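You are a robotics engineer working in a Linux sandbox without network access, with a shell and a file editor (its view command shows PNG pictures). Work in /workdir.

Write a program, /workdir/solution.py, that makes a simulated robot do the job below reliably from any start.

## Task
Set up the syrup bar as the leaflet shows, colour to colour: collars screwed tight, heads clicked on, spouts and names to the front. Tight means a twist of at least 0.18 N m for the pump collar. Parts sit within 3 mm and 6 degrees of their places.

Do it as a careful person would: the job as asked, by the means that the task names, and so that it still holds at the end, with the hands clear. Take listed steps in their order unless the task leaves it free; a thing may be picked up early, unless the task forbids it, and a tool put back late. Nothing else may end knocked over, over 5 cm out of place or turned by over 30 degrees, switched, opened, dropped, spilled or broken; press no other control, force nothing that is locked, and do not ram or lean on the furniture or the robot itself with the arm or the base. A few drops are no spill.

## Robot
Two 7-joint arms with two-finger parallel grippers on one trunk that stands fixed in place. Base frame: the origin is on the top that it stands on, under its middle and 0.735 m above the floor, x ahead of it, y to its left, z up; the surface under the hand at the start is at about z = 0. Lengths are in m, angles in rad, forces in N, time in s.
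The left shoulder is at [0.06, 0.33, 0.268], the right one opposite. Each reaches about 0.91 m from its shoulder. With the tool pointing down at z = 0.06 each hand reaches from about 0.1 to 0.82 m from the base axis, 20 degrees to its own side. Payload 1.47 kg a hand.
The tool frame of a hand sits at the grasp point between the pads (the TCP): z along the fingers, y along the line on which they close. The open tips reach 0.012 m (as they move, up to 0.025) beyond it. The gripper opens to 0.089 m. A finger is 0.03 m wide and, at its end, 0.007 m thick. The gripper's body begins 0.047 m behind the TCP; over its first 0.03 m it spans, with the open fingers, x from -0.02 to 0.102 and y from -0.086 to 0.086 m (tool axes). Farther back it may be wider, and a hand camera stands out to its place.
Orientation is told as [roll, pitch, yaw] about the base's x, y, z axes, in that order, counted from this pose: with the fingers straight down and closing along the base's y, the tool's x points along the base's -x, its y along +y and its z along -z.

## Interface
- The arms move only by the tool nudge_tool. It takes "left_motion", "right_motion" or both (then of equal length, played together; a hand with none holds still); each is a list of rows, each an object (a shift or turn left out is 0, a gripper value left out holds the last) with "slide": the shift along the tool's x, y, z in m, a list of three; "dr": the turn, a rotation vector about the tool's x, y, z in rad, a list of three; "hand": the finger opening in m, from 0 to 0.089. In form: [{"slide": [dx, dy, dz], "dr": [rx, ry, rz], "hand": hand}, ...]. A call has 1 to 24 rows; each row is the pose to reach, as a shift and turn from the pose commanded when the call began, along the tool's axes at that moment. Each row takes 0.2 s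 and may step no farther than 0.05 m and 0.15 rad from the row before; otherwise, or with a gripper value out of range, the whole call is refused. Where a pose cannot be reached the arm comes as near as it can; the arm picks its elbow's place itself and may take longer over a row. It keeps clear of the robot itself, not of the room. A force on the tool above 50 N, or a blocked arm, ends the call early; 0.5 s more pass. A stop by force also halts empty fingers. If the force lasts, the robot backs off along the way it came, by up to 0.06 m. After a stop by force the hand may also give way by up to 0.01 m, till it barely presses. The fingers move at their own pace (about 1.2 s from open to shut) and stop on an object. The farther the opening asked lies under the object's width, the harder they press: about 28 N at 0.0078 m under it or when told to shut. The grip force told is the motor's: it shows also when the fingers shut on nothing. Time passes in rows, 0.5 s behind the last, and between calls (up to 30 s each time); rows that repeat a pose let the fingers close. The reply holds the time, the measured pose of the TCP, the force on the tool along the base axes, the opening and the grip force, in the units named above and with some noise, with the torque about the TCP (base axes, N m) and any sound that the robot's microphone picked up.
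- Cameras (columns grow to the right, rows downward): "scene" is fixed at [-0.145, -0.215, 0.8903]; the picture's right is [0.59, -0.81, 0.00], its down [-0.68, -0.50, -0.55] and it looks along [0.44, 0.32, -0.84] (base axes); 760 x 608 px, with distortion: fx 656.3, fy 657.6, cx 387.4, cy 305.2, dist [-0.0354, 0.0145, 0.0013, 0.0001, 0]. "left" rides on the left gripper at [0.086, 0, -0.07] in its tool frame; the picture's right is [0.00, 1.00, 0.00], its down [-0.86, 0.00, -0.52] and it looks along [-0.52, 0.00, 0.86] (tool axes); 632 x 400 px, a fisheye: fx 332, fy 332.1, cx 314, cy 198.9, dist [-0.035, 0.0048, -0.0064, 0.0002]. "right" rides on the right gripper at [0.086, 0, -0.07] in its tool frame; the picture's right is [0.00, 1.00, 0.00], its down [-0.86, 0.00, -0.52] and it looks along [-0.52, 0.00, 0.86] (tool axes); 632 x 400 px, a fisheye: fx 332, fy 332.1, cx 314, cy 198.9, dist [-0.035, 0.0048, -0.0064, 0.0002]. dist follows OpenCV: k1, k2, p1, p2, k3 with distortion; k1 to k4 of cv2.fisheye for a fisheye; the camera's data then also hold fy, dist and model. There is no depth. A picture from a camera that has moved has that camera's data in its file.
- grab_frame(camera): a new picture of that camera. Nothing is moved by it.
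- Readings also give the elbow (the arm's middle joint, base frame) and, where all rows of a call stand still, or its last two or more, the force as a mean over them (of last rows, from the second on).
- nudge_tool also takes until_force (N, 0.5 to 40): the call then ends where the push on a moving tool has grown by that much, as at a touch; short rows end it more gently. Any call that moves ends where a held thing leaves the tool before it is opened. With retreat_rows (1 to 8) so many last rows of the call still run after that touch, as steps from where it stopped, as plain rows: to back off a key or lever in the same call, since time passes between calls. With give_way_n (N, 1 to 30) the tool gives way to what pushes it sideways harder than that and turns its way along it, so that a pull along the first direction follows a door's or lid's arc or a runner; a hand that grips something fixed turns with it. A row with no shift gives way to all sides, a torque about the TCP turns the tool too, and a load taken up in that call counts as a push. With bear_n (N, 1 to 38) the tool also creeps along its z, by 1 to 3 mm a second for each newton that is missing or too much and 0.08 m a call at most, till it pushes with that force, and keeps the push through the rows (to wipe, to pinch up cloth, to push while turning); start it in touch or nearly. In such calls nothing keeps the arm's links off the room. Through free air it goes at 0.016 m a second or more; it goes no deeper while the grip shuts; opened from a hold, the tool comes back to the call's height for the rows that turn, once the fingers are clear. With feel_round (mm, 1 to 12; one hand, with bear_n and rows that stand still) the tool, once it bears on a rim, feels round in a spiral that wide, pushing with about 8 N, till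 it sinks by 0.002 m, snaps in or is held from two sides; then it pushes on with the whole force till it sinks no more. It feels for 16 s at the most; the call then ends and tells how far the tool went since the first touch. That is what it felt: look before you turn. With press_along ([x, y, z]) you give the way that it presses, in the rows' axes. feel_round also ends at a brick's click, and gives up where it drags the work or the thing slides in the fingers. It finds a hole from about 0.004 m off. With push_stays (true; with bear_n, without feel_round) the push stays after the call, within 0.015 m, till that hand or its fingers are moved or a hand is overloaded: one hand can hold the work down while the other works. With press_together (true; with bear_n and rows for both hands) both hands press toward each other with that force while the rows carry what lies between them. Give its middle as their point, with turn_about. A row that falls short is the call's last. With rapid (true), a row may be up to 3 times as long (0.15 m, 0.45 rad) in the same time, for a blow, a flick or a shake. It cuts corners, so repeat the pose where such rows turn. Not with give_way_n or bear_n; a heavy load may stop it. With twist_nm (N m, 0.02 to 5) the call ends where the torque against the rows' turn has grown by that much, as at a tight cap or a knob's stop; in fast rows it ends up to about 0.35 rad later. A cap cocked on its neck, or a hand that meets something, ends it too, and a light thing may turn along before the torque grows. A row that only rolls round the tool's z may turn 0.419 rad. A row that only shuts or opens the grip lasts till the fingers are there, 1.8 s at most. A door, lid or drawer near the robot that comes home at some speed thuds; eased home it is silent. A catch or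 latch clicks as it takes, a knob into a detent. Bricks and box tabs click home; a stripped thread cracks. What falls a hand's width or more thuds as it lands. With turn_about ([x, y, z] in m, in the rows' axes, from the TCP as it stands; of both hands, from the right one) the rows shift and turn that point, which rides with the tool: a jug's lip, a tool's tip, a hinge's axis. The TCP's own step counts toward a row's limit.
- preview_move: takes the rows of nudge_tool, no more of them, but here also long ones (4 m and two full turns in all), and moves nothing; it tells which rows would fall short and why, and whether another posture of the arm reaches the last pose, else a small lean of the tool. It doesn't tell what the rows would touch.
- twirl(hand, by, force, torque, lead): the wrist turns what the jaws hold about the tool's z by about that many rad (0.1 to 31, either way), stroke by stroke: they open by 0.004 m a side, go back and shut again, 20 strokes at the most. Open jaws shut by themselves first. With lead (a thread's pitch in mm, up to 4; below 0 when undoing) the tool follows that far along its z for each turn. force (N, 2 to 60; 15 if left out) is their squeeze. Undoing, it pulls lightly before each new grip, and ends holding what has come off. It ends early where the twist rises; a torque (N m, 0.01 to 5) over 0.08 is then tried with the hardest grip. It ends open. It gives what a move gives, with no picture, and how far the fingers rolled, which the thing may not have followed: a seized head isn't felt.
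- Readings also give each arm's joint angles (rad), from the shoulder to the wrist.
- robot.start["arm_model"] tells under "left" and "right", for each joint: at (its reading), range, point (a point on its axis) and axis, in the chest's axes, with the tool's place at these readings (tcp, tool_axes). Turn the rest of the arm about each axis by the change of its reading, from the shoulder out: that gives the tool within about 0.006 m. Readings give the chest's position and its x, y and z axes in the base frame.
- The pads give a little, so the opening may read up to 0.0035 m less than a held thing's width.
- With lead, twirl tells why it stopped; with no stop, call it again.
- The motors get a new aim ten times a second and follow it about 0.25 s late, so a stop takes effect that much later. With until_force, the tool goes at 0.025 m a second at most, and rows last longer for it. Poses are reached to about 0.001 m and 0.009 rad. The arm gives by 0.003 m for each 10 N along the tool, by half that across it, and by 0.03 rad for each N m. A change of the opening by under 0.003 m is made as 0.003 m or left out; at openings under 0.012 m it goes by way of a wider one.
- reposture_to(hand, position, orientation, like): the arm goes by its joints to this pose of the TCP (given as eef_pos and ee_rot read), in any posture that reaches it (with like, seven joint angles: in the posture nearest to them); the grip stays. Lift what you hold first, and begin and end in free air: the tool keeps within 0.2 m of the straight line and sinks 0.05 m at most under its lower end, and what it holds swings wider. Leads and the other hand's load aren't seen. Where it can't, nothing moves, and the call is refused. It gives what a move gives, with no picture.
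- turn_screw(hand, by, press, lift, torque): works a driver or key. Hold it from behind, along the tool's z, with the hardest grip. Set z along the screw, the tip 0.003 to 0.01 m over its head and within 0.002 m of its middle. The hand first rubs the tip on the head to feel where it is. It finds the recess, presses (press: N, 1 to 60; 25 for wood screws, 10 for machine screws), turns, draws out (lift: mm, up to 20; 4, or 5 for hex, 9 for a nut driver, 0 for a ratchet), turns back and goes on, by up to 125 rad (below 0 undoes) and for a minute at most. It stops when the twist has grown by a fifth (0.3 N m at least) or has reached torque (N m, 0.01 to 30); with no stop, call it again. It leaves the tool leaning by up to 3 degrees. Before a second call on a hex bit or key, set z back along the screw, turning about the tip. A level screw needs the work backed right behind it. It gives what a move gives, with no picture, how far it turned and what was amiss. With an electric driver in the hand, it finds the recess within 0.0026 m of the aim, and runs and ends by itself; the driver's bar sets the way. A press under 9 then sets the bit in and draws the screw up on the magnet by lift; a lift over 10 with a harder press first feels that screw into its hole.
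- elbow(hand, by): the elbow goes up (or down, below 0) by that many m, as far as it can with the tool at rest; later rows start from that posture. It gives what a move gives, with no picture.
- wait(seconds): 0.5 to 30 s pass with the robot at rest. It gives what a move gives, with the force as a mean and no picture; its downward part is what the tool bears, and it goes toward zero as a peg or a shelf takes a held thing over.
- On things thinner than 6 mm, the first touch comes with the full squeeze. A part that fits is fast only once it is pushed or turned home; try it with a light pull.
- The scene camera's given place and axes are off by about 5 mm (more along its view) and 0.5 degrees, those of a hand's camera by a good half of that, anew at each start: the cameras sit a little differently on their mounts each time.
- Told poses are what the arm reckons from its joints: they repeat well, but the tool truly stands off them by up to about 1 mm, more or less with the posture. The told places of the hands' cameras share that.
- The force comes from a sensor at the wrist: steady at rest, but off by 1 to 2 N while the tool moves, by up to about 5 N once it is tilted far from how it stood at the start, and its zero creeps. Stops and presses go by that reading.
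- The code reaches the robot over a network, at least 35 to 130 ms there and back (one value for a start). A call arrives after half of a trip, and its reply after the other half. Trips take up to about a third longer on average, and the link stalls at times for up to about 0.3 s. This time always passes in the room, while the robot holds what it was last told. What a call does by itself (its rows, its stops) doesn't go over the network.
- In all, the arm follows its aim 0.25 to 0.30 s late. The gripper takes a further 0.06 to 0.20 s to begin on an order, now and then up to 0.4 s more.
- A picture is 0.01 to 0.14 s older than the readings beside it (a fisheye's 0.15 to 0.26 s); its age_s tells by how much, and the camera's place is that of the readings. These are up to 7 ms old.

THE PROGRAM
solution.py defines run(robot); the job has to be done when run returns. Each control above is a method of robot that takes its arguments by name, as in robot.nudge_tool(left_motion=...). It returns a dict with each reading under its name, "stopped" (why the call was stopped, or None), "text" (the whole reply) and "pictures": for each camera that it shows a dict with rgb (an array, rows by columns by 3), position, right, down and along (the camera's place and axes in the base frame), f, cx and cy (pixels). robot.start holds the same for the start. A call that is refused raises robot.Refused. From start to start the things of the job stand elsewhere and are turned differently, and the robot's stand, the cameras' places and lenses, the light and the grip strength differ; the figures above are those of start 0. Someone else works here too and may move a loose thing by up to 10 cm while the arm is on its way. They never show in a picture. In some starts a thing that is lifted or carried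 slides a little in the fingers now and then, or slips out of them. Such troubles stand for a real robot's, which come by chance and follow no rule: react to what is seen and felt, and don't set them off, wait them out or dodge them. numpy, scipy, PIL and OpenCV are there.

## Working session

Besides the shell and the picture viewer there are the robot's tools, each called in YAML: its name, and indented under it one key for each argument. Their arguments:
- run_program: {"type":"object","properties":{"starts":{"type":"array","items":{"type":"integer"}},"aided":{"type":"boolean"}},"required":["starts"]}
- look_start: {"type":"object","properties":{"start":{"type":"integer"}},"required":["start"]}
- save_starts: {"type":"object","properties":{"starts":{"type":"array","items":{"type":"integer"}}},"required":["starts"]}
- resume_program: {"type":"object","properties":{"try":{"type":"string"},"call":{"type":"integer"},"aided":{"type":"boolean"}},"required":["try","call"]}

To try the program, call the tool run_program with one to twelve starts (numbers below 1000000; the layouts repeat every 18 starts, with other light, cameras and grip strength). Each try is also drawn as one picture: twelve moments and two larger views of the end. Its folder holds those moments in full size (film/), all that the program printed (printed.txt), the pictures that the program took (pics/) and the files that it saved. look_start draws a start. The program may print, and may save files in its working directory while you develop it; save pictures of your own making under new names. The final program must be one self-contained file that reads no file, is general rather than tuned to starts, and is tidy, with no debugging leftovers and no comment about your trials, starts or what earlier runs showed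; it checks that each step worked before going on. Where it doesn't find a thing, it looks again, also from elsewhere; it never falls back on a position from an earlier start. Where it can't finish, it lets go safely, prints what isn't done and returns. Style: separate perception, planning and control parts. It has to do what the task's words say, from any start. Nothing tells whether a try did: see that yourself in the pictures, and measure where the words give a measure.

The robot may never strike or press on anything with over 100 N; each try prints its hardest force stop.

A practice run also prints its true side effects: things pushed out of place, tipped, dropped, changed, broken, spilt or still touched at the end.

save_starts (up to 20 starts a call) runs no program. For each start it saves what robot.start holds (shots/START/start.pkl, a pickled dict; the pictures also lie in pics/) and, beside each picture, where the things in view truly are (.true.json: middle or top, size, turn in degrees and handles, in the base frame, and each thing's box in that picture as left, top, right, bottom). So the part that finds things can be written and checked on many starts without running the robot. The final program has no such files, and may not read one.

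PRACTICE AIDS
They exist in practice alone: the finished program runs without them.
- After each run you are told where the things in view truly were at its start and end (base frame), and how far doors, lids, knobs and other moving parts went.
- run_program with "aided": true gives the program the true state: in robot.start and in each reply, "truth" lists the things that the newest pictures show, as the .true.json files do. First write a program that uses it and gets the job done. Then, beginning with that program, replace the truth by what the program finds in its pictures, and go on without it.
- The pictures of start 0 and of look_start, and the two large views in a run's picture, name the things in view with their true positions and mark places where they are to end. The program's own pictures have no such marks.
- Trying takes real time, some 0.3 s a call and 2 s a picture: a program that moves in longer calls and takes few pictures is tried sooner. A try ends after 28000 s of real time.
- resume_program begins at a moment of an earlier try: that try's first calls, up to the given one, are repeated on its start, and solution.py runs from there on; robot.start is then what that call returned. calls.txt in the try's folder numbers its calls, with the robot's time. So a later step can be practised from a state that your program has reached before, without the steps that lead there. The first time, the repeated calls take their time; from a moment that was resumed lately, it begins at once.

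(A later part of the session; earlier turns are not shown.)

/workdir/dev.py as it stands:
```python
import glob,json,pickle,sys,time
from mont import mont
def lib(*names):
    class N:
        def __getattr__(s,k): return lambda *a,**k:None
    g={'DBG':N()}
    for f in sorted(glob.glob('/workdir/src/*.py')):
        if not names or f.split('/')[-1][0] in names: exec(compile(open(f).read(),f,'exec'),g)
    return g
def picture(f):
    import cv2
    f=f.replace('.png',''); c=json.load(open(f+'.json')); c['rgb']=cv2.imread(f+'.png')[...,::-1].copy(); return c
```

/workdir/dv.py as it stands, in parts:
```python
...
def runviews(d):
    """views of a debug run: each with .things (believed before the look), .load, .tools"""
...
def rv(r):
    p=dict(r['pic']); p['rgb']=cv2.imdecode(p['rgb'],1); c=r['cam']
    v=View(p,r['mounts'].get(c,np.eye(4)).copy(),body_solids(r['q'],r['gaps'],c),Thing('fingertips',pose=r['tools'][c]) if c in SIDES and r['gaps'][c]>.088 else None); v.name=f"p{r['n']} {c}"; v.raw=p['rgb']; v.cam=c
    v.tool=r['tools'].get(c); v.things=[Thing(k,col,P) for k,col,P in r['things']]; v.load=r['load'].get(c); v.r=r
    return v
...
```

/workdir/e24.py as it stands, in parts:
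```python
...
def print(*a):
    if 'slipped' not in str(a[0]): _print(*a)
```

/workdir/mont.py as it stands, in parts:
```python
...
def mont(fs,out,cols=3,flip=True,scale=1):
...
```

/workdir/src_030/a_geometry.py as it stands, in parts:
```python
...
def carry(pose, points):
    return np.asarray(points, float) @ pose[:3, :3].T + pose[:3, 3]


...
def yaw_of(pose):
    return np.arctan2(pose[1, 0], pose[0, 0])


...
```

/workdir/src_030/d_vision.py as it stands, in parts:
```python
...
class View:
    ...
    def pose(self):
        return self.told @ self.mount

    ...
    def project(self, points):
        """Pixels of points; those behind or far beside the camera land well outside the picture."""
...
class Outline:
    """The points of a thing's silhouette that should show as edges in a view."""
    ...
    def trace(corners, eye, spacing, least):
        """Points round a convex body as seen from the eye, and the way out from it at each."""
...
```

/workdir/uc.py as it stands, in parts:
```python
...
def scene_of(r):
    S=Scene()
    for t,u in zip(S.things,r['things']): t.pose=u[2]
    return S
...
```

```bash
cd /workdir; grep -n "TROUBLE" runs/037_start59/log.txt | cut -c1-100 | head; n=$(grep -n "did not get through" runs/037_start59/log.txt | head -1 | cut -d: -f1); ./lg 037_start59 $((n-22)) $((n+30)); head -8 runs/037_start59/log.txt | cut -c1-200; ls runs/037_start59 | head -30
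```

```text
16:  189 p23  TROUBLE <run_path>.Trouble: the red bottle seems to have slipped in the fingers
22:  218 p28  TROUBLE <run_path>.Trouble: the red bottle seems to have slipped in the fingers
81:  459 p55  TROUBLE <run_path>.Trouble: tossed yellow pump
90:  571 p73  TROUBLE <run_path>.Trouble: the yellow pump seems to have slipped in the fingers
102:  614 p80  TROUBLE <run_path>.Trouble: not where it was: red pump
182: 1102 p116 TROUBLE <run_path>.Trouble: tossed green head
200: 1272 p137 TROUBLE <run_path>.Trouble: the left arm was stopped: stopped (right hand): the held 
254: 1608 p175 TROUBLE <run_path>.Trouble: the left hand did not get through: stopped in row 9 (left
257: 1622 p176 TROUBLE <run_path>.Trouble: the left hand did not get through: stopped in row 9 (left
261: 1636 p177 TROUBLE <run_path>.Trouble: the left hand did not get through: stopped in row 10 (lef
 1517 p167 fit yellow head 0.70/1.00 [ 300.6 -232.3 0. ] -79.6 0.0 err [0.9 0.9 0. ] true -80.0 0
 1519 p167 took yellow head l [ 300.9 -231.8 28.1] F [ 0.5 -0.7 0.4] gap 0.0257
 1528 p168 held yellow head 0.81/0.00 [317. 77.8 220.4] 166.6 0.3 err [-0.3 1.4 -0.6] true 164.0 0 inh [-14.8 3.5 15.4]
 1528 p168 fit yellow pump 0.62/0.80; yellow collar 0.51/0.92; yellow bottle 0.88/0.37 [316.4 77.8 136. ] -8.8 0.0 err [ 0.4 -0.2 0. ] true -146.0 0
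 1532 p169 held yellow head 0.86/0.00 [316.2 78.6 187.7] 168.4 0.2 err [ 0.5 1.3 -0.3] true 167.0 0 inh [-14.6 4. 15.8]
 1532 p169 fit yellow pump 0.35/0.64; yellow collar 0.59/0.92; yellow bottle 0.94/0.39 [316.7 77.9 136. ] -8.0 0.0 err [ 0.7 -0.1 0. ] true -146.0 0
 1533 p169 over yellow head l [316.2 76.7 212.1] F [ 0.1 -0.4 0.4] gap 0.0251
 1535 p169 down 11.1 True yellow head l [316.8 77.1 206.1] F [ 0.1 -0.3 0.9] gap 0.0251
 1541 p169 felt 6.4 yellow head l [316. 78.1 201.4] F [0.1 0. 9.6] gap 0.0251
 1545 p170 fit yellow head 0.75/0.96 [316.4 78.9 173. ] 166.1 0.0 err [ 1.3 1.5 -1. ] true 167.0 0
 1545 p170 verify [ 0.5 -1. -0. ] -2.6 yellow head
 1565 p170 reply None {'heard': 'snap'}
 1565 p170 press -0.1 True yellow head l [316.5 78.7 215.7] F [ 0.3 -0.4 24.9] gap 0.0
 1570 p171 fit yellow head 0.74/0.89 [316.3 78. 168.3] 166.8 0.0 err [-0.1 0.6 1.3] true 167.0 1
 1570 p171 verify [ 0.5 -0. 1.3] -1.9 yellow head
 1574 p172 fit yellow card 0.95/0.88 [ 475.7 -217.8 5. ] -111.4 0.0 err [1.7 1.2 0. ] true -111.0 0
 1584 p173 fit yellow card 0.87/1.00 [ 475.9 -217.8 5. ] -111.4 0.0 err [1.9 1.2 0. ] true -111.0 0
 1588 p174 fit yellow card 0.94/1.00 [ 475.9 -217.7 5. ] -111.4 0.0 err [1.9 1.3 0. ] true -111.0 0
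 1589 p174 took yellow card l [ 464.3 -213.6 54. ] F [ 0.2 -0.5 0.5] gap 0.0521
 1596 p174 MOVED yellow name card [0.475, -0.218, 0.25] -> [0.449, 0.017, 0.265] 31.0 35
 1600 p175 held yellow card 0.64/0.00 [327.6 133.2 227.1] 168.7 0.2 err [-0.3 1.1 0.1] true 169.0 2 inh [ 0.6 0.5 29.9]
 1600 p175 fit caddy 0.76/0.51 [241.4 109.8 0. ] 168.6 0.0 err [ 0.4 -1.2 0. ] true 169.0 0
 1608 p175 TROUBLE the left hand did not get through: stopped in row 9 (left hand): the force on the tool changed by as much as was asked; the commanded pose now lies on 
 1614 p176 held yellow card 0.65/0.00 [328.4 131.1 227.6] 168.7 0.4 err [ 0.3 1. -0.4] true 169.0 2 inh [ 0.3 0.3 29.8]
 1614 p176 fit caddy 0.74/0.51 [241.4 109.9 0. ] 168.6 0.0 err [ 0.4 -1.1 0. ] true 169.0 0
 1622 p176 TROUBLE the left hand did not get through: stopped in row 9 (left hand): the force on the tool changed by as much as was asked; the commanded pose now lies on 
 1628 p177 held yellow card 0.64/0.00 [327.3 132.2 228.3] 168.7 0.3 err [ 0.4 0.2 -0.7] true 169.0 2 inh [ 0.8 -0.2 29.1]
 1628 p177 fit caddy 0.76/0.50 [241.3 109.8 0. ] 168.6 0.0 err [ 0.3 -1.2 0. ] true 169.0 0
 1636 p177 reply stopped in row 10 (left hand): the force on the tool passed its limit at 50 N (the readings are from after the stop); the commanded pose is now the me {}
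 1636 p177 TROUBLE the left hand did not get through: stopped in row 10 (left hand): the force on the tool passed its limit at 50 N (the readings are from after the stop)
 1642 p178 held yellow card 0.64/0.00 [327.5 131.8 228. ] 168.6 0.2 err [ 0.5 0.7 -1. ] true 169.0 2 inh [-0.1 -0.1 29.2]
 1642 p178 fit caddy 0.74/0.51 [241.5 109.8 0. ] 168.6 0.0 err [ 0.5 -1.2 0. ] true 169.0 0
 1650 p178 reply stopped in row 10 (left hand): the force on the tool passed its limit at 50 N (the readings are from after the stop); the commanded pose is now the me {}
 1650 p178 TROUBLE the left hand did not get through: stopped in row 10 (left hand): the force on the tool passed its limit at 50 N (the readings are from after the stop)
 1656 p179 held yellow card 0.64/0.00 [327.5 131.9 228.2] 168.5 0.2 err [ 0.5 -0.1 -0.8] true 168.0 2 inh [ 0.6 -0.1 29. ]
 1656 p179 fit caddy 0.75/0.50 [241.3 109.6 0. ] 168.6 0.0 err [ 0.3 -1.4 0. ] true 169.0 0
 1664 p179 reply stopped in row 10 (left hand): the force on the tool passed its limit at 50 N (the readings are from after the stop); the commanded pose is now the me {}
 1664 p179 TROUBLE the left hand did not get through: stopped in row 10 (left hand): the force on the tool passed its limit at 50 N (the readings are from after the stop)
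 1670 p180 held yellow card 0.65/0.00 [326.8 131.9 227.8] 168.6 0.1 err [ 0.8 -0.1 -0.2] true 169.0 2 inh [ 1. -0.4 29.8]
 1670 p180 fit caddy 0.75/0.51 [241.4 109.9 0. ] 168.6 0.0 err [ 0.4 -1.1 0. ] true 169.0 0
 1678 p180 TROUBLE the left hand did not get through: stopped in row 9 (left hand): the force on the tool changed by as much as was asked; the commanded pose now lies on 
 1684 p181 held yellow card 0.65/0.00 [326.8 131.6 227.9] 168.7 0.2 err [-0.1 0.7 -1.1] true 169.0 2 inh [-0.1 0.6 29.2]
 1684 p181 fit caddy 0.75/0.50 [241.4 109.8 0. ] 168.6 0.0 err [ 0.4 -1.2 0. ] true 169.0 0
 1692 p181 TROUBLE the left hand did not get through: stopped in row 9 (left hand): the force on the tool changed by as much as was asked; the commanded pose now lies on 
 1693 p181 reply stopped (left hand): the force on the tool passed its limit at 50 N (the readings are from after the stop); the commanded pose is now the measured one {}
 1697 p182 held yellow card 0.63/0.00 [327. 131.7 228.5] 168.8 0.1 err [ 0. -0.2 -0.5] true 169.0 2 inh [ 0.8 0.1 29.3]
 1697 p182 fit caddy 0.76/0.50 [241.4 109.7 0. ] 168.6 0.0 err [ 0.4 -1.3 0. ] true 169.0 0
 1706 p182 TROUBLE the left hand did not get through: stopped in row 10 (left hand): the force on the tool changed by as much as was asked; the commanded pose now lies on
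 1712 p183 held yellow card 0.64/0.00 [327.4 131.4 228.5] 168.5 0.2 err [ 0.3 -0.6 -0.5] true 168.0 2 inh [ 0.6 0. 29.1]
 1712 p183 fit caddy 0.79/0.48 [241.2 109.3 0. ] 168.7 0.0 err [ 0.2 -1.7 0. ] true 169.0 0
 1720 p183 reply stopped in row 10 (left hand): the force on the tool passed its limit at 50 N (the readings are from after the stop); the commanded pose is now the me {}
 1720 p183 TROUBLE the left hand did not get through: stopped in row 10 (left hand): the force on the tool passed its limit at 50 N (the readings are from after the stop)
 1726 p184 held yellow card 0.64/0.00 [327. 131.5 227.7] 168.7 0.1 err [-0. -0.5 -0.3] true 169.0 2 inh [ 0.6 -0.1 29.4]
   61 p13  survey [] [array([ 1.5,  4. , -2.8]), array([-1.9, -0.6, -7.5])]
   98 p14     fit caddy 0.72/0.87 [262.5 148.3   0. ] 169.0 0.0  err [0.5 0.3 0. ] true 169.0 0
  106 p15     fit caddy 0.71/0.72 [262.3 148.    0. ] 168.8 0.0  err [0.3 0.  0. ] true 169.0 0
  111 p16     fit caddy 0.72/0.58 [262.4 148.1   0. ] 169.0 0.0  err [0.4 0.1 0. ] true 169.0 0
  113 p16  took caddy r [269.2 180.1  41.2] F [ 0.4 -1.5  0. ] gap 0.0492 q [ 1.2  0.5  0.   1.9 -0.   0.7  1.4]
  117 p16  MOVED syrup caddy [0.262, 0.148, 0.02] -> [0.241, 0.111, 0.02] 169.0 0
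  117 p16  dragged [0.24 0.11] 169 caddy r [248.1 143.1  44.5] F [  4.2   6.3 -10.5] gap 0.0492 q [ 1.2  0.4  0.   2.1 -0.   0.7  1.4]
  142 p18  found caddy [0.59 2.  ] [241.8 110.8   0. ] 0  err [ 0.8 -0.2  0. ] true 169.0 0
calls.txt
film
film.png
log.txt
pics
printed.txt
snap1066.4.pkl
snap1493.6.pkl
snap1569.5.pkl
snap1779.8.pkl
snap255.2.pkl
snap319.0.pkl
snap380.4.pkl
snap431.0.pkl
snap607.5.pkl
snap61.3.pkl
snap669.3.pkl
snap768.6.pkl
snap883.6.pkl
snap992.2.pkl
solution.py
views00.pkl
views01.pkl
views02.pkl
views03.pkl
views04.pkl
```

View /workdir/runs/037_start59/film.png

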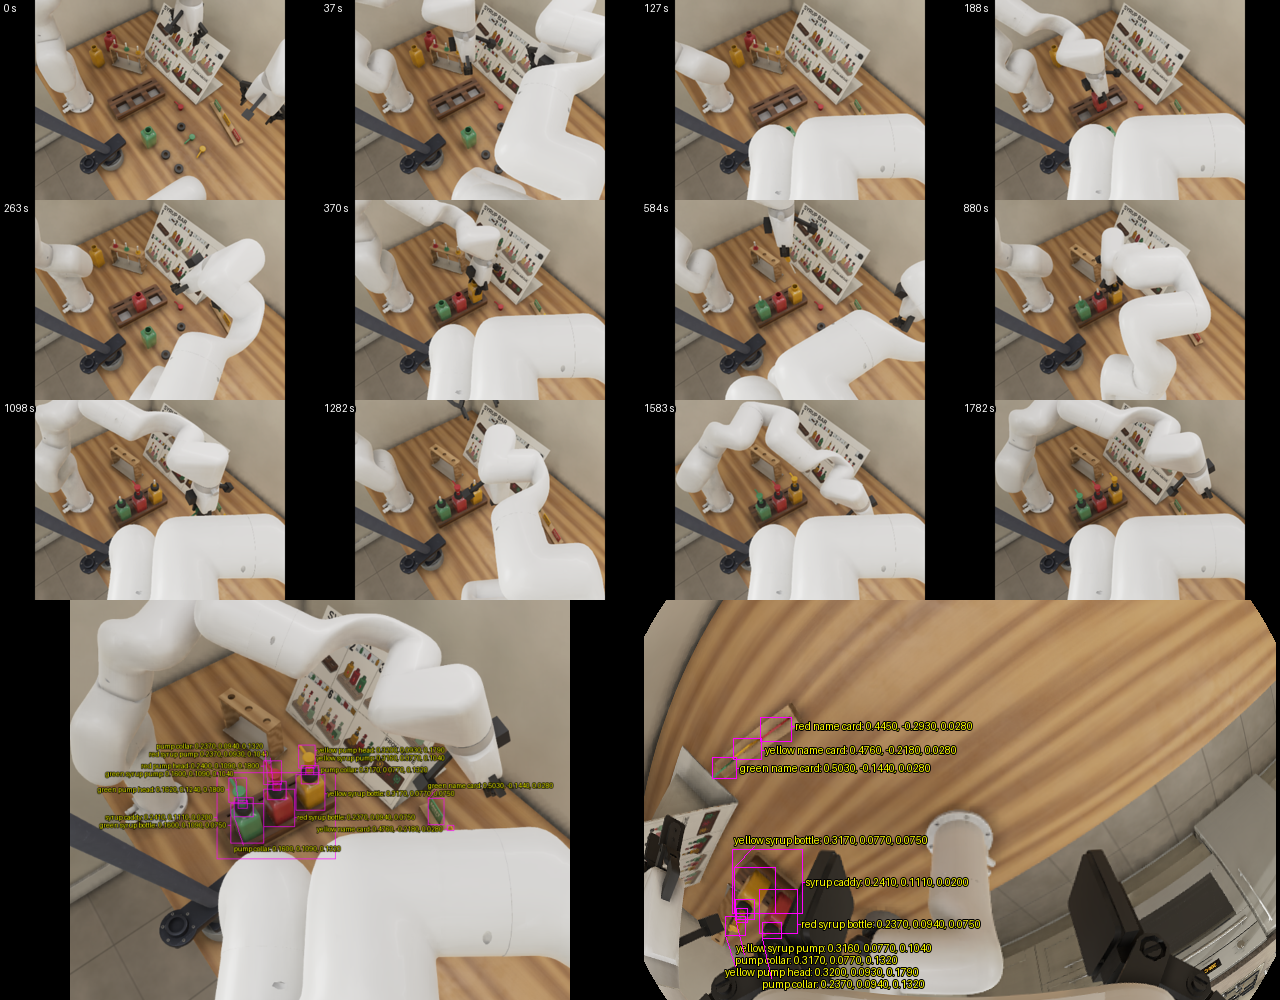

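```bash
cd /workdir; cat dv.py; cat uc.py; cat e24.py; cat e19.py; grep -n "" runs/037_start59/calls.txt | awk -F: '{print}' | sed -n '1,3p' | cut -c1-200; grep -E " 160[0-9]\.| 163[0-9]\." runs/037_start59/calls.txt | cut -c1-260; ls runs/037_start59/film
```

```text
from dev import *
import numpy as np, cv2, os
globals().update(lib())
def finger_scene(pic,gap):
    if pic['model']!='fisheye': return []
    v=View(pic,np.eye(4),[]); c=np.sqrt(1-.5155**2)
    cam=pose_of((.086,0,-.07),np.column_stack([[0,1,0],[-c,0,-.5155],[-.5155,0,c]]))
    T=v.told@inverse(cam); return [(s,T) for s in finger_solids(gap)]
def mk(f,mount=None,gap=.089):
    p=picture(f); v=View(p,np.eye(4) if mount is None else mount,finger_scene(p,gap)); v.name=f.split('/')[-1]; v.raw=p['rgb']; return v
def draw(view,things,scale=3,box=None,reach=3,others=(),fingers=False,gamma=.75):
    im=np.clip(255*(view.raw[...,::-1]/255.)**gamma,0,255).astype(np.uint8); im=cv2.resize(im,None,fx=scale,fy=scale,interpolation=cv2.INTER_CUBIC)
    allp=[]
    for t in things:
        sc=Obstacles(view.robot_solids+[p for o in list(things)+list(others) if o is not t for p in o.placed()])
        o=Outline(t,t.pose,view,sc)
        if not len(o.points): continue
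        d,w=o.edges(reach); allp.append(o.pixels)
        for p,n,di,wi in zip(o.pixels,o.normals,d,w):
            a=((p+.5)*scale-.5); cv2.circle(im,tuple((a*8).astype(int)),8,(255,255,0),-1,cv2.LINE_AA,3)
            if wi>.2: b=((p+di*n+.5)*scale-.5); cv2.circle(im,tuple((b*8).astype(int)),8,(255,0,255),-1,cv2.LINE_AA,3)
    if fingers:
        for s,T in view.robot_solids:
            P,_=Outline.trace(carry(T,s.corners),view.pose[:3,3],.005,8); cv2.polylines(im,[((view.project(P)+.5)*scale).astype(np.int32)],True,(0,255,0),1)
    if box:
        c=np.vstack(allp).mean(0)*scale if allp else (0,0); x=int(np.clip(c[0]-box/2,0,im.shape[1]-box)); y=int(np.clip(c[1]-box/2,0,im.shape[0]-box)); im=im[y:y+box,x:x+box]
    im=im[::-1,::-1].copy() if view.fisheye else im.copy()
    cv2.putText(im,getattr(view,'name',''),(4,14),0,.45,(255,255,255),1); return im
def from_truth(t):
    n=t['name']; col=n.split()[0] if n.split()[0] in COLOURS else None
    kind={'bottle':'bottle','pump':'pump','collar':'collar','head':'head','card':'card','caddy':'caddy'}[n.split()[-1]]
    a=np.radians(t['yaw']); c=np.array(t['centre']); z=t['foot_top_z'][0]+(0.108 if kind=='pump' else 0)
    T=flat_pose(c[0],c[1],a,z)
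    if kind=='head': T=T@pose_of((0,.016,0))
    return Thing(kind,col,T)
np.set_printoptions(precision=2,suppress=True,linewidth=200)
def resid(things,views,allt):
    for t in things:
        R=[]
        for v in views:
            o=Outline(t,t.pose,v,scenery_for(t,v,allt))
            if len(o.points)>8:
                d,w=o.edges(2); R.append(np.c_[d,w])
        if R:
            R=np.vstack(R); w=R[:,1]; print(f'  {str(t):14s} n {len(R):5d} clear {w.mean():.2f} mean {np.average(R[:,0],weights=w+1e-9):+.2f} rms {np.sqrt(np.average(R[:,0]**2,weights=w+1e-9)):.2f}',end=' '); print((t.pose[:3,3]-t.p0[:3,3])*1000,round(np.degrees(wrap(yaw_of(t.pose)-yaw_of(t.p0))),1))
def mshow(m): print('mount',m[:3,3]*1000,np.degrees(turn_of(m)))
def racks(T):
    out=[]
    for kind,k2 in (('pump','rack'),('card','holder')):
        P=np.array([t.pose[:2,3] for t in T if t.kind==kind])
        if len(P)<3: continue
        d=np.linalg.svd(P-P.mean(0))[2][0]; out.append(Thing(k2,None,flat_pose(*P.mean(0),np.arctan2(d[1],d[0]))))
    return out
def startviews(s,cams=('scene','left','right')):
    d=pickle.load(open(f'shots/{s}/start.pkl','rb')); V=[]
    for c in cams:
        v=View(d['pictures'][c],np.eye(4),body_solids({h:d[h+'_joint angles'] for h in SIDES},{h:d[h+'_finger_gap'] for h in SIDES},c)); v.name=f'{s} {c}'; v.raw=d['pictures'][c]['rgb']; V.append(v)
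    return V
class A_:
    pass
def logviews(d,mounts=None):
    mounts=mounts or {h:np.eye(4) for h in SIDES}; V=[]
    for i,(c,p,q,g,T) in enumerate(pickle.load(open(d+'/log.pkl','rb'))):
        v=View(p,mounts.get(c,np.eye(4)),body_solids(q,g,c),Thing('fingertips',pose=T[c]) if c in SIDES and g[c]>.088 else None); v.name=f'{i} {c}'; v.raw=p['rgb']; v.cam=c; v.tools=T; v.q=q; v.gaps=g; V.append(v)
    return V,mounts
def runviews(d):
    """views of a debug run: each with .things (believed before the look), .load, .tools"""
    out=[]
    for name in sorted(glob.glob(sorted(glob.glob(f'runs/{d}*'))[0]+'/views*.pkl')):
        f=open(name,'rb')
        while True:
            try: r=pickle.load(f)
            except EOFError: break
            out.append(r)
    return out
def rv(r):
    p=dict(r['pic']); p['rgb']=cv2.imdecode(p['rgb'],1); c=r['cam']
    v=View(p,r['mounts'].get(c,np.eye(4)).copy(),body_solids(r['q'],r['gaps'],c),Thing('fingertips',pose=r['tools'][c]) if c in SIDES and r['gaps'][c]>.088 else None); v.name=f"p{r['n']} {c}"; v.raw=p['rgb']; v.cam=c
    v.tool=r['tools'].get(c); v.things=[Thing(k,col,P) for k,col,P in r['things']]; v.load=r['load'].get(c); v.r=r
    return v
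def thing(v,kind,col=None): return next(t for t in v.things if t.kind==kind and t.colour==col)
"""collect unreachable cases: uc.py run:pic:colour:kind ..."""
from dv import *
import re
def scene_of(r):
    S=Scene()
    for t,u in zip(S.things,r['things']): t.pose=u[2]
    return S
def top(S,p,extra=(),R=.2,px=500):
    im=np.full((px,px,3),235,np.uint8); c=carry(p.pose,p.corners).mean(0)
    f=lambda P:np.round(np.c_[-(P[:,1]-c[1]),-(P[:,0]-c[0])]/R*px/2+px/2).astype(np.int32)
    col={'red':(0,0,220),'green':(0,160,0),'yellow':(0,190,220),'black':(0,0,0)}
    for t in S.things:
        if t.pose is None: continue
        for s in t.solids: cv2.polylines(im,[cv2.convexHull(f(carry(t.pose,s.corners)))],True,(255,0,255) if t is p else col.get(s.paint,(130,110,90)),2 if t is p else 1)
    for b in FEET: cv2.circle(im,tuple(f(b[None,:3])[0].tolist()),int(b[3]/R*px/2),(255,0,0),1)
    cv2.putText(im,f'{p} {(c*1000).round()} {np.degrees(tilt_of(p.pose)):.0f}',(5,15),0,.5,(0,0,0),1); cv2.rectangle(im,(0,0),(px-1,px-1),(0,0,0)); return im
def load_cases(f='cases.pkl'):
    for name,poses,i in pickle.load(open(f,'rb')) if os.path.exists(f) else []:
        S=Scene()
        for t,P in zip(S.things,poses): t.pose=P
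        yield name,S,S.things[i]
if __name__=='__main__':
    C=pickle.load(open('cases.pkl','rb')) if os.path.exists('cases.pkl') else []; ims=[]
    for a in sys.argv[1:]:
        run,n,col,kind=a.split(':'); n=int(n); R={r['n']:r for r in runviews(run)}; S=scene_of(R[n]); p=S.parts[kind][col]
        line=[l for l in open(f'runs/{run}/log.txt') if f' p{n} ' in l and f'found {col} {kind}' in l][0]
        L=open(f'runs/{run}/log.txt').read().split(line)[0]; spot=np.array(re.findall(rf'spot {col} {kind} \[(.*?)\]',L)[-1].split(),float)
        S.recognise(p,spot,[rv(R[k]) for k in (n-2,n-1,n)])
        C.append((a,[t.pose for t in S.things],S.things.index(p))); ims.append(top(S,p))
    pickle.dump(C,open('cases.pkl','wb')); mont(ims,'v/a.png',4,False,.8)
_toss=set(); _rng=None
def _picked(arm):
    p=arm.hold.part
    if p in _toss:
        _toss.discard(p); h=arm.hold; toss(arm,_rng,DBG.job.scene.caddy.pose[:3,3]); arm.grip(h.grip.squeeze); arm.hold=h; DBG.say('TOSSED',p); raise Trouble(f'tossed {p}')
DBG.picked=_picked
def _resume(self):
    global _rng
    _rng=np.random.default_rng(int(self.hands.robot.start['pictures']['left']['rgb'].sum())+SEED)
    for kind,chance in zip(KINDS,(.5,.6,.7,1,1)):
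        if _rng.random()<chance: _toss.add(self.scene.parts[kind][_rng.choice(COLOURS)])
DBG.resume=_resume
_print=print
def print(*a):
    if 'slipped' not in str(a[0]): _print(*a)
def toss(arm, rng, target):
    """opens the fingers on the way, as a slip-out would"""
    g=GRIPS[arm.hold.part.kind]; R=arm.pose[:3,:3]
    if rng.random()<.3:
        arm.go(raised(arm.pose,-rng.uniform(0,.12)*(arm.hold.part.kind!='pump')))
        v=UP*.025; w=rng.normal(size=3)*.03
    else:
        v=unit((target-arm.pose[:3,3])*np.array([1,1,0]))*rng.uniform(.005,.03)+UP*.008; w=unit(rng.normal(size=3))*rng.uniform(0,.11)
    rows=[{'slide':((k*v)@R).tolist(),'dr':(k*w).tolist(),**({'hand':g.opening} if k>=3 else {})} for k in range(1,6)]
    arm.nudge(rows); arm.hold=None; arm.rest()
1:1 3.3 s nudge_tool
2:2 4.3 s nudge_tool
3:3 8.5 s reposture_to
875 1600.0 s wait
876 1600.1 s grab_frame
877 1608.0 s nudge_tool
878 1609.1 s wait
891 1635.8 s nudge_tool
892 1636.9 s wait
893 1637.9 s wait
894 1639.7 s nudge_tool
00_0s.png
01_37s.png
02_127s.png
03_188s.png
04_263s.png
05_370s.png
06_584s.png
07_880s.png
08_1098s.png
09_1282s.png
10_1583s.png
11_1782s.png
```

```bash
cd /workdir; ./lg 037_start59 72 122; cat > x.py <<'E'
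from uc import *
R={r['n']:r for r in runviews('037_start59')}
ims=[]
for n in (7,6,80,82,175):
    v=rv(R[n]); S=scene_of(R[max(n,14)])
    im=cv2.resize(v.raw[...,::-1],None,fx=1,fy=1).copy()
    for t in (S.rack,S.leaflet):
        for s in t.solids[:4]:
            P,_=Outline.trace(carry(t.pose,s.corners),v.pose[:3,3],.005,8); cv2.polylines(im,[v.project(P).astype(np.int32)],True,(0,255,0),1)
    ims.append(im[::-1,::-1].copy()); print(n,S.rack.pose[:2,3],np.degrees(yaw_of(S.rack.pose)))
mont(ims,'v/a.png',2,False,1)
E
python3 x.py
```

```text
 431 p52 fit green pump 0.73/0.60 [160.2 111.4 136.4] -71.6 0.0 err [0.2 0.4 0.4] true -139.0 0
 431 p52 verify [-0.4 -0.7 0.4] 29.7 green pump
 436 p53 fit yellow pump 0.51/1.00 [401.9 292. 120. ] 1.7 0.0 err [ 0.9 -0. -0. ] true -64.0 0
 444 p54 fit yellow pump 0.51/1.00 [401.8 292.1 120. ] 1.7 0.0 err [0.8 0.1 0. ] true -64.0 0
 449 p55 fit yellow pump 0.50/1.00 [401.7 292.2 120. ] 1.6 0.0 err [0.7 0.2 0. ] true -64.0 0
 451 p55 took yellow pump l [401.3 292.4 149.8] F [-0.2 -0.1 0. ] gap 0.0149
 457 p55 MOVED yellow syrup pump [0.402, 0.291, 0.292] -> [0.399, 0.294, 0.114] -95.0 29
 457 p55 reply None {'heard': 'thud'}
 459 p55 TOSSED yellow pump
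 459 p55 TROUBLE tossed yellow pump
 512 p66 spot yellow pump [0.408 0.284 0.135] 0.46
 538 p69 found yellow pump 0.61 [409.7 283.9 142.2] 29 err [-0.2 0.8 0.2] true -95.0 29
 548 p70 fit yellow pump 0.70/1.00 [409.7 283.5 142.2] 40.4 28.8 err [-0. 0.6 0.2] true -95.0 29
 554 p71 fit yellow pump 0.78/0.72 [409.7 283.4 142.2] 41.2 28.8 err [-0.2 0.3 0.2] true -95.0 29
 560 p72 fit yellow pump 0.60/0.69 [409.7 283.4 142.2] 41.5 28.8 err [-0.3 0.3 0.2] true -95.0 29
 561 p72 took yellow pump l [419.7 273.3 168.6] F [-0.2 -0.1 0.4] gap 0.0149
 563 p72 sidestep [-52. -30. 0.]
 571 p73 held yellow pump 0.19/0.00 [315.9 77.4 324.4] 48.6 0.2 err [-10.2 7.4 -1.6] true -85.0 17 inh [12.5 -1. 60.4]
 571 p73 TROUBLE the yellow pump seems to have slipped in the fingers
 581 p76 shown yellow pump 0.51/0.29 [281.7 78.8 351. ] 50.1 18.2 err [ 0.3 -0.7 1.6] true -84.0 17 inh [11.6 -0.2 60.7]
 581 p76 held yellow pump 0.37/0.00 [281.8 78.9 350.9] 50.1 18.2 err [ 0.4 -0.6 1.5] true -84.0 17 inh [11.6 -0.2 60.7]
 589 p77 held yellow pump 0.28/0.00 [315.9 77.1 324. ] -11.3 0.1 err [-1.1 0.2 1. ] true -144.0 2 inh [12.6 -1.1 60.2]
 589 p77 fit yellow bottle 1.00/0.70 [316.6 77.7 14. ] -11.7 0.0 err [0.6 0.7 0. ] true 168.0 0
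 593 p78 held yellow pump 0.27/0.00 [316.8 78.1 252.2] -11.2 0.1 err [-1.2 -0.8 1.2] true -144.0 2 inh [11.8 -0.8 60.7]
 593 p78 fit yellow bottle 0.96/0.72 [316.4 77.9 14. ] -11.9 0.0 err [0.4 0.9 0. ] true 168.0 0
 595 p78 over yellow pump l [314.5 71.1 276.6] F [ 0. -0.5 0.3] gap 0.0149
 604 p78 down 5.1 True yellow pump l [315.3 70.7 169.2] F [-0.1 0. 0.9] gap 0.0145
 608 p79 fit yellow pump 0.72/0.67 [317. 77.4 136.5] -11.5 0.0 err [-0. 0.4 0.5] true -146.0 0
 608 p79 verify [-0.7 0.4 0.5] -0.2 yellow pump
 614 p80 fit red pump 0.08/1.00 [346.9 402.6 120. ] 4.8 0.0 err [ 6.9 11.6 -0. ] true -85.0 0
 614 p80 TROUBLE not where it was: red pump
 623 p82 found red pump [0. 0.43] [340.7 390.5 120. ] 0 err [ 0.7 -0.5 -0. ] true -85.0 0
 626 p83 fit red pump 0.90/1.00 [340.4 390.1 120. ] -0.1 0.0 err [ 0.4 -0.9 -0. ] true -85.0 0
 634 p84 fit red pump 0.97/1.00 [340.3 390.4 120. ] 0.1 0.0 err [ 0.3 -0.6 -0. ] true -85.0 0
 640 p85 fit red pump 0.78/1.00 [340.3 390.5 120. ] 0.1 0.0 err [ 0.3 -0.5 -0. ] true -85.0 0
 641 p85 took red pump l [339.9 390.4 149.7] F [-0.2 0.2 0.3] gap 0.0149
 650 p86 held red pump 0.85/0.00 [237.2 94. 324.7] 18.8 0.0 err [ 0.2 0. -0.3] true -66.0 0 inh [ 0.3 0.3 61.3]
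 650 p86 fit red bottle 0.84/0.61 [237.2 93.8 14. ] 77.6 0.0 err [ 0.2 -0.2 -0. ] true 78.0 0
 655 p87 held red pump 0.86/0.00 [236.5 94.3 251.8] 18.8 0.0 err [ 0.5 0.3 -0.2] true -66.0 0 inh [ 0.1 0.7 61.3]
 655 p87 fit red bottle 0.81/0.57 [237.2 94.3 14. ] 78.0 0.0 err [ 0.2 0.3 -0. ] true 78.0 0
 656 p87 over red pump l [238.3 94.1 277.8] F [ 0.1 -0.1 0.1] gap 0.0149
 666 p87 down 0.0 True red pump l [236.8 93.8 165.5] F [0.1 0.1 0.8] gap 0.0149
 669 p88 fit red pump 0.72/0.62 [236.6 94.2 136.8] 19.0 0.0 err [0.6 0.2 0.8] true -66.0 0
 669 p88 verify [0.6 0.2 0.8] 30.3 red pump
 679 p89 fit red collar 0.80/1.00 [ 173.4 -142.6 -0. ] 0.9 0.0 err [ 1.4 0.4 -0. ] true -40.0 0
 689 p90 fit red collar 0.73/1.00 [ 173.3 -142. -0. ] 0.9 0.0 err [ 1.3 1. -0. ] true -40.0 0
 692 p91 fit red collar 0.69/1.00 [ 173.2 -141.9 -0. ] 0.7 0.0 err [ 1.2 1.1 -0. ] true -40.0 0
 694 p91 took red collar l [ 173.5 -142.6 27.2] F [-0.3 -0.2 0.5] gap 0.037
 702 p92 held red collar 0.98/0.00 [237.4 93.4 224.2] 48.7 0.2 err [-0.6 0.4 -0.8] true 8.0 0 inh [ 0.3 -0.2 17.6]
 702 p92 fit red pump 0.92/0.48; red bottle 0.73/0.45 [236.5 94.1 136. ] 21.3 0.0 err [0.5 0.1 0. ] true -66.0 0
 705 p93 held red collar 0.89/0.00 [236.5 94.4 188.7] 48.8 0.2 err [-0.5 1.4 -0.3] true 8.0 0 inh [ 0.9 0.7 18. ]
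7 [0.37 0.35] -64.5319405272717
6 [0.37 0.35] -64.5319405272717
80 [0.37 0.35] -64.5319405272717
82 [0.37 0.35] -64.5319405272717
175 [0.37 0.35] -64.5319405272717
```

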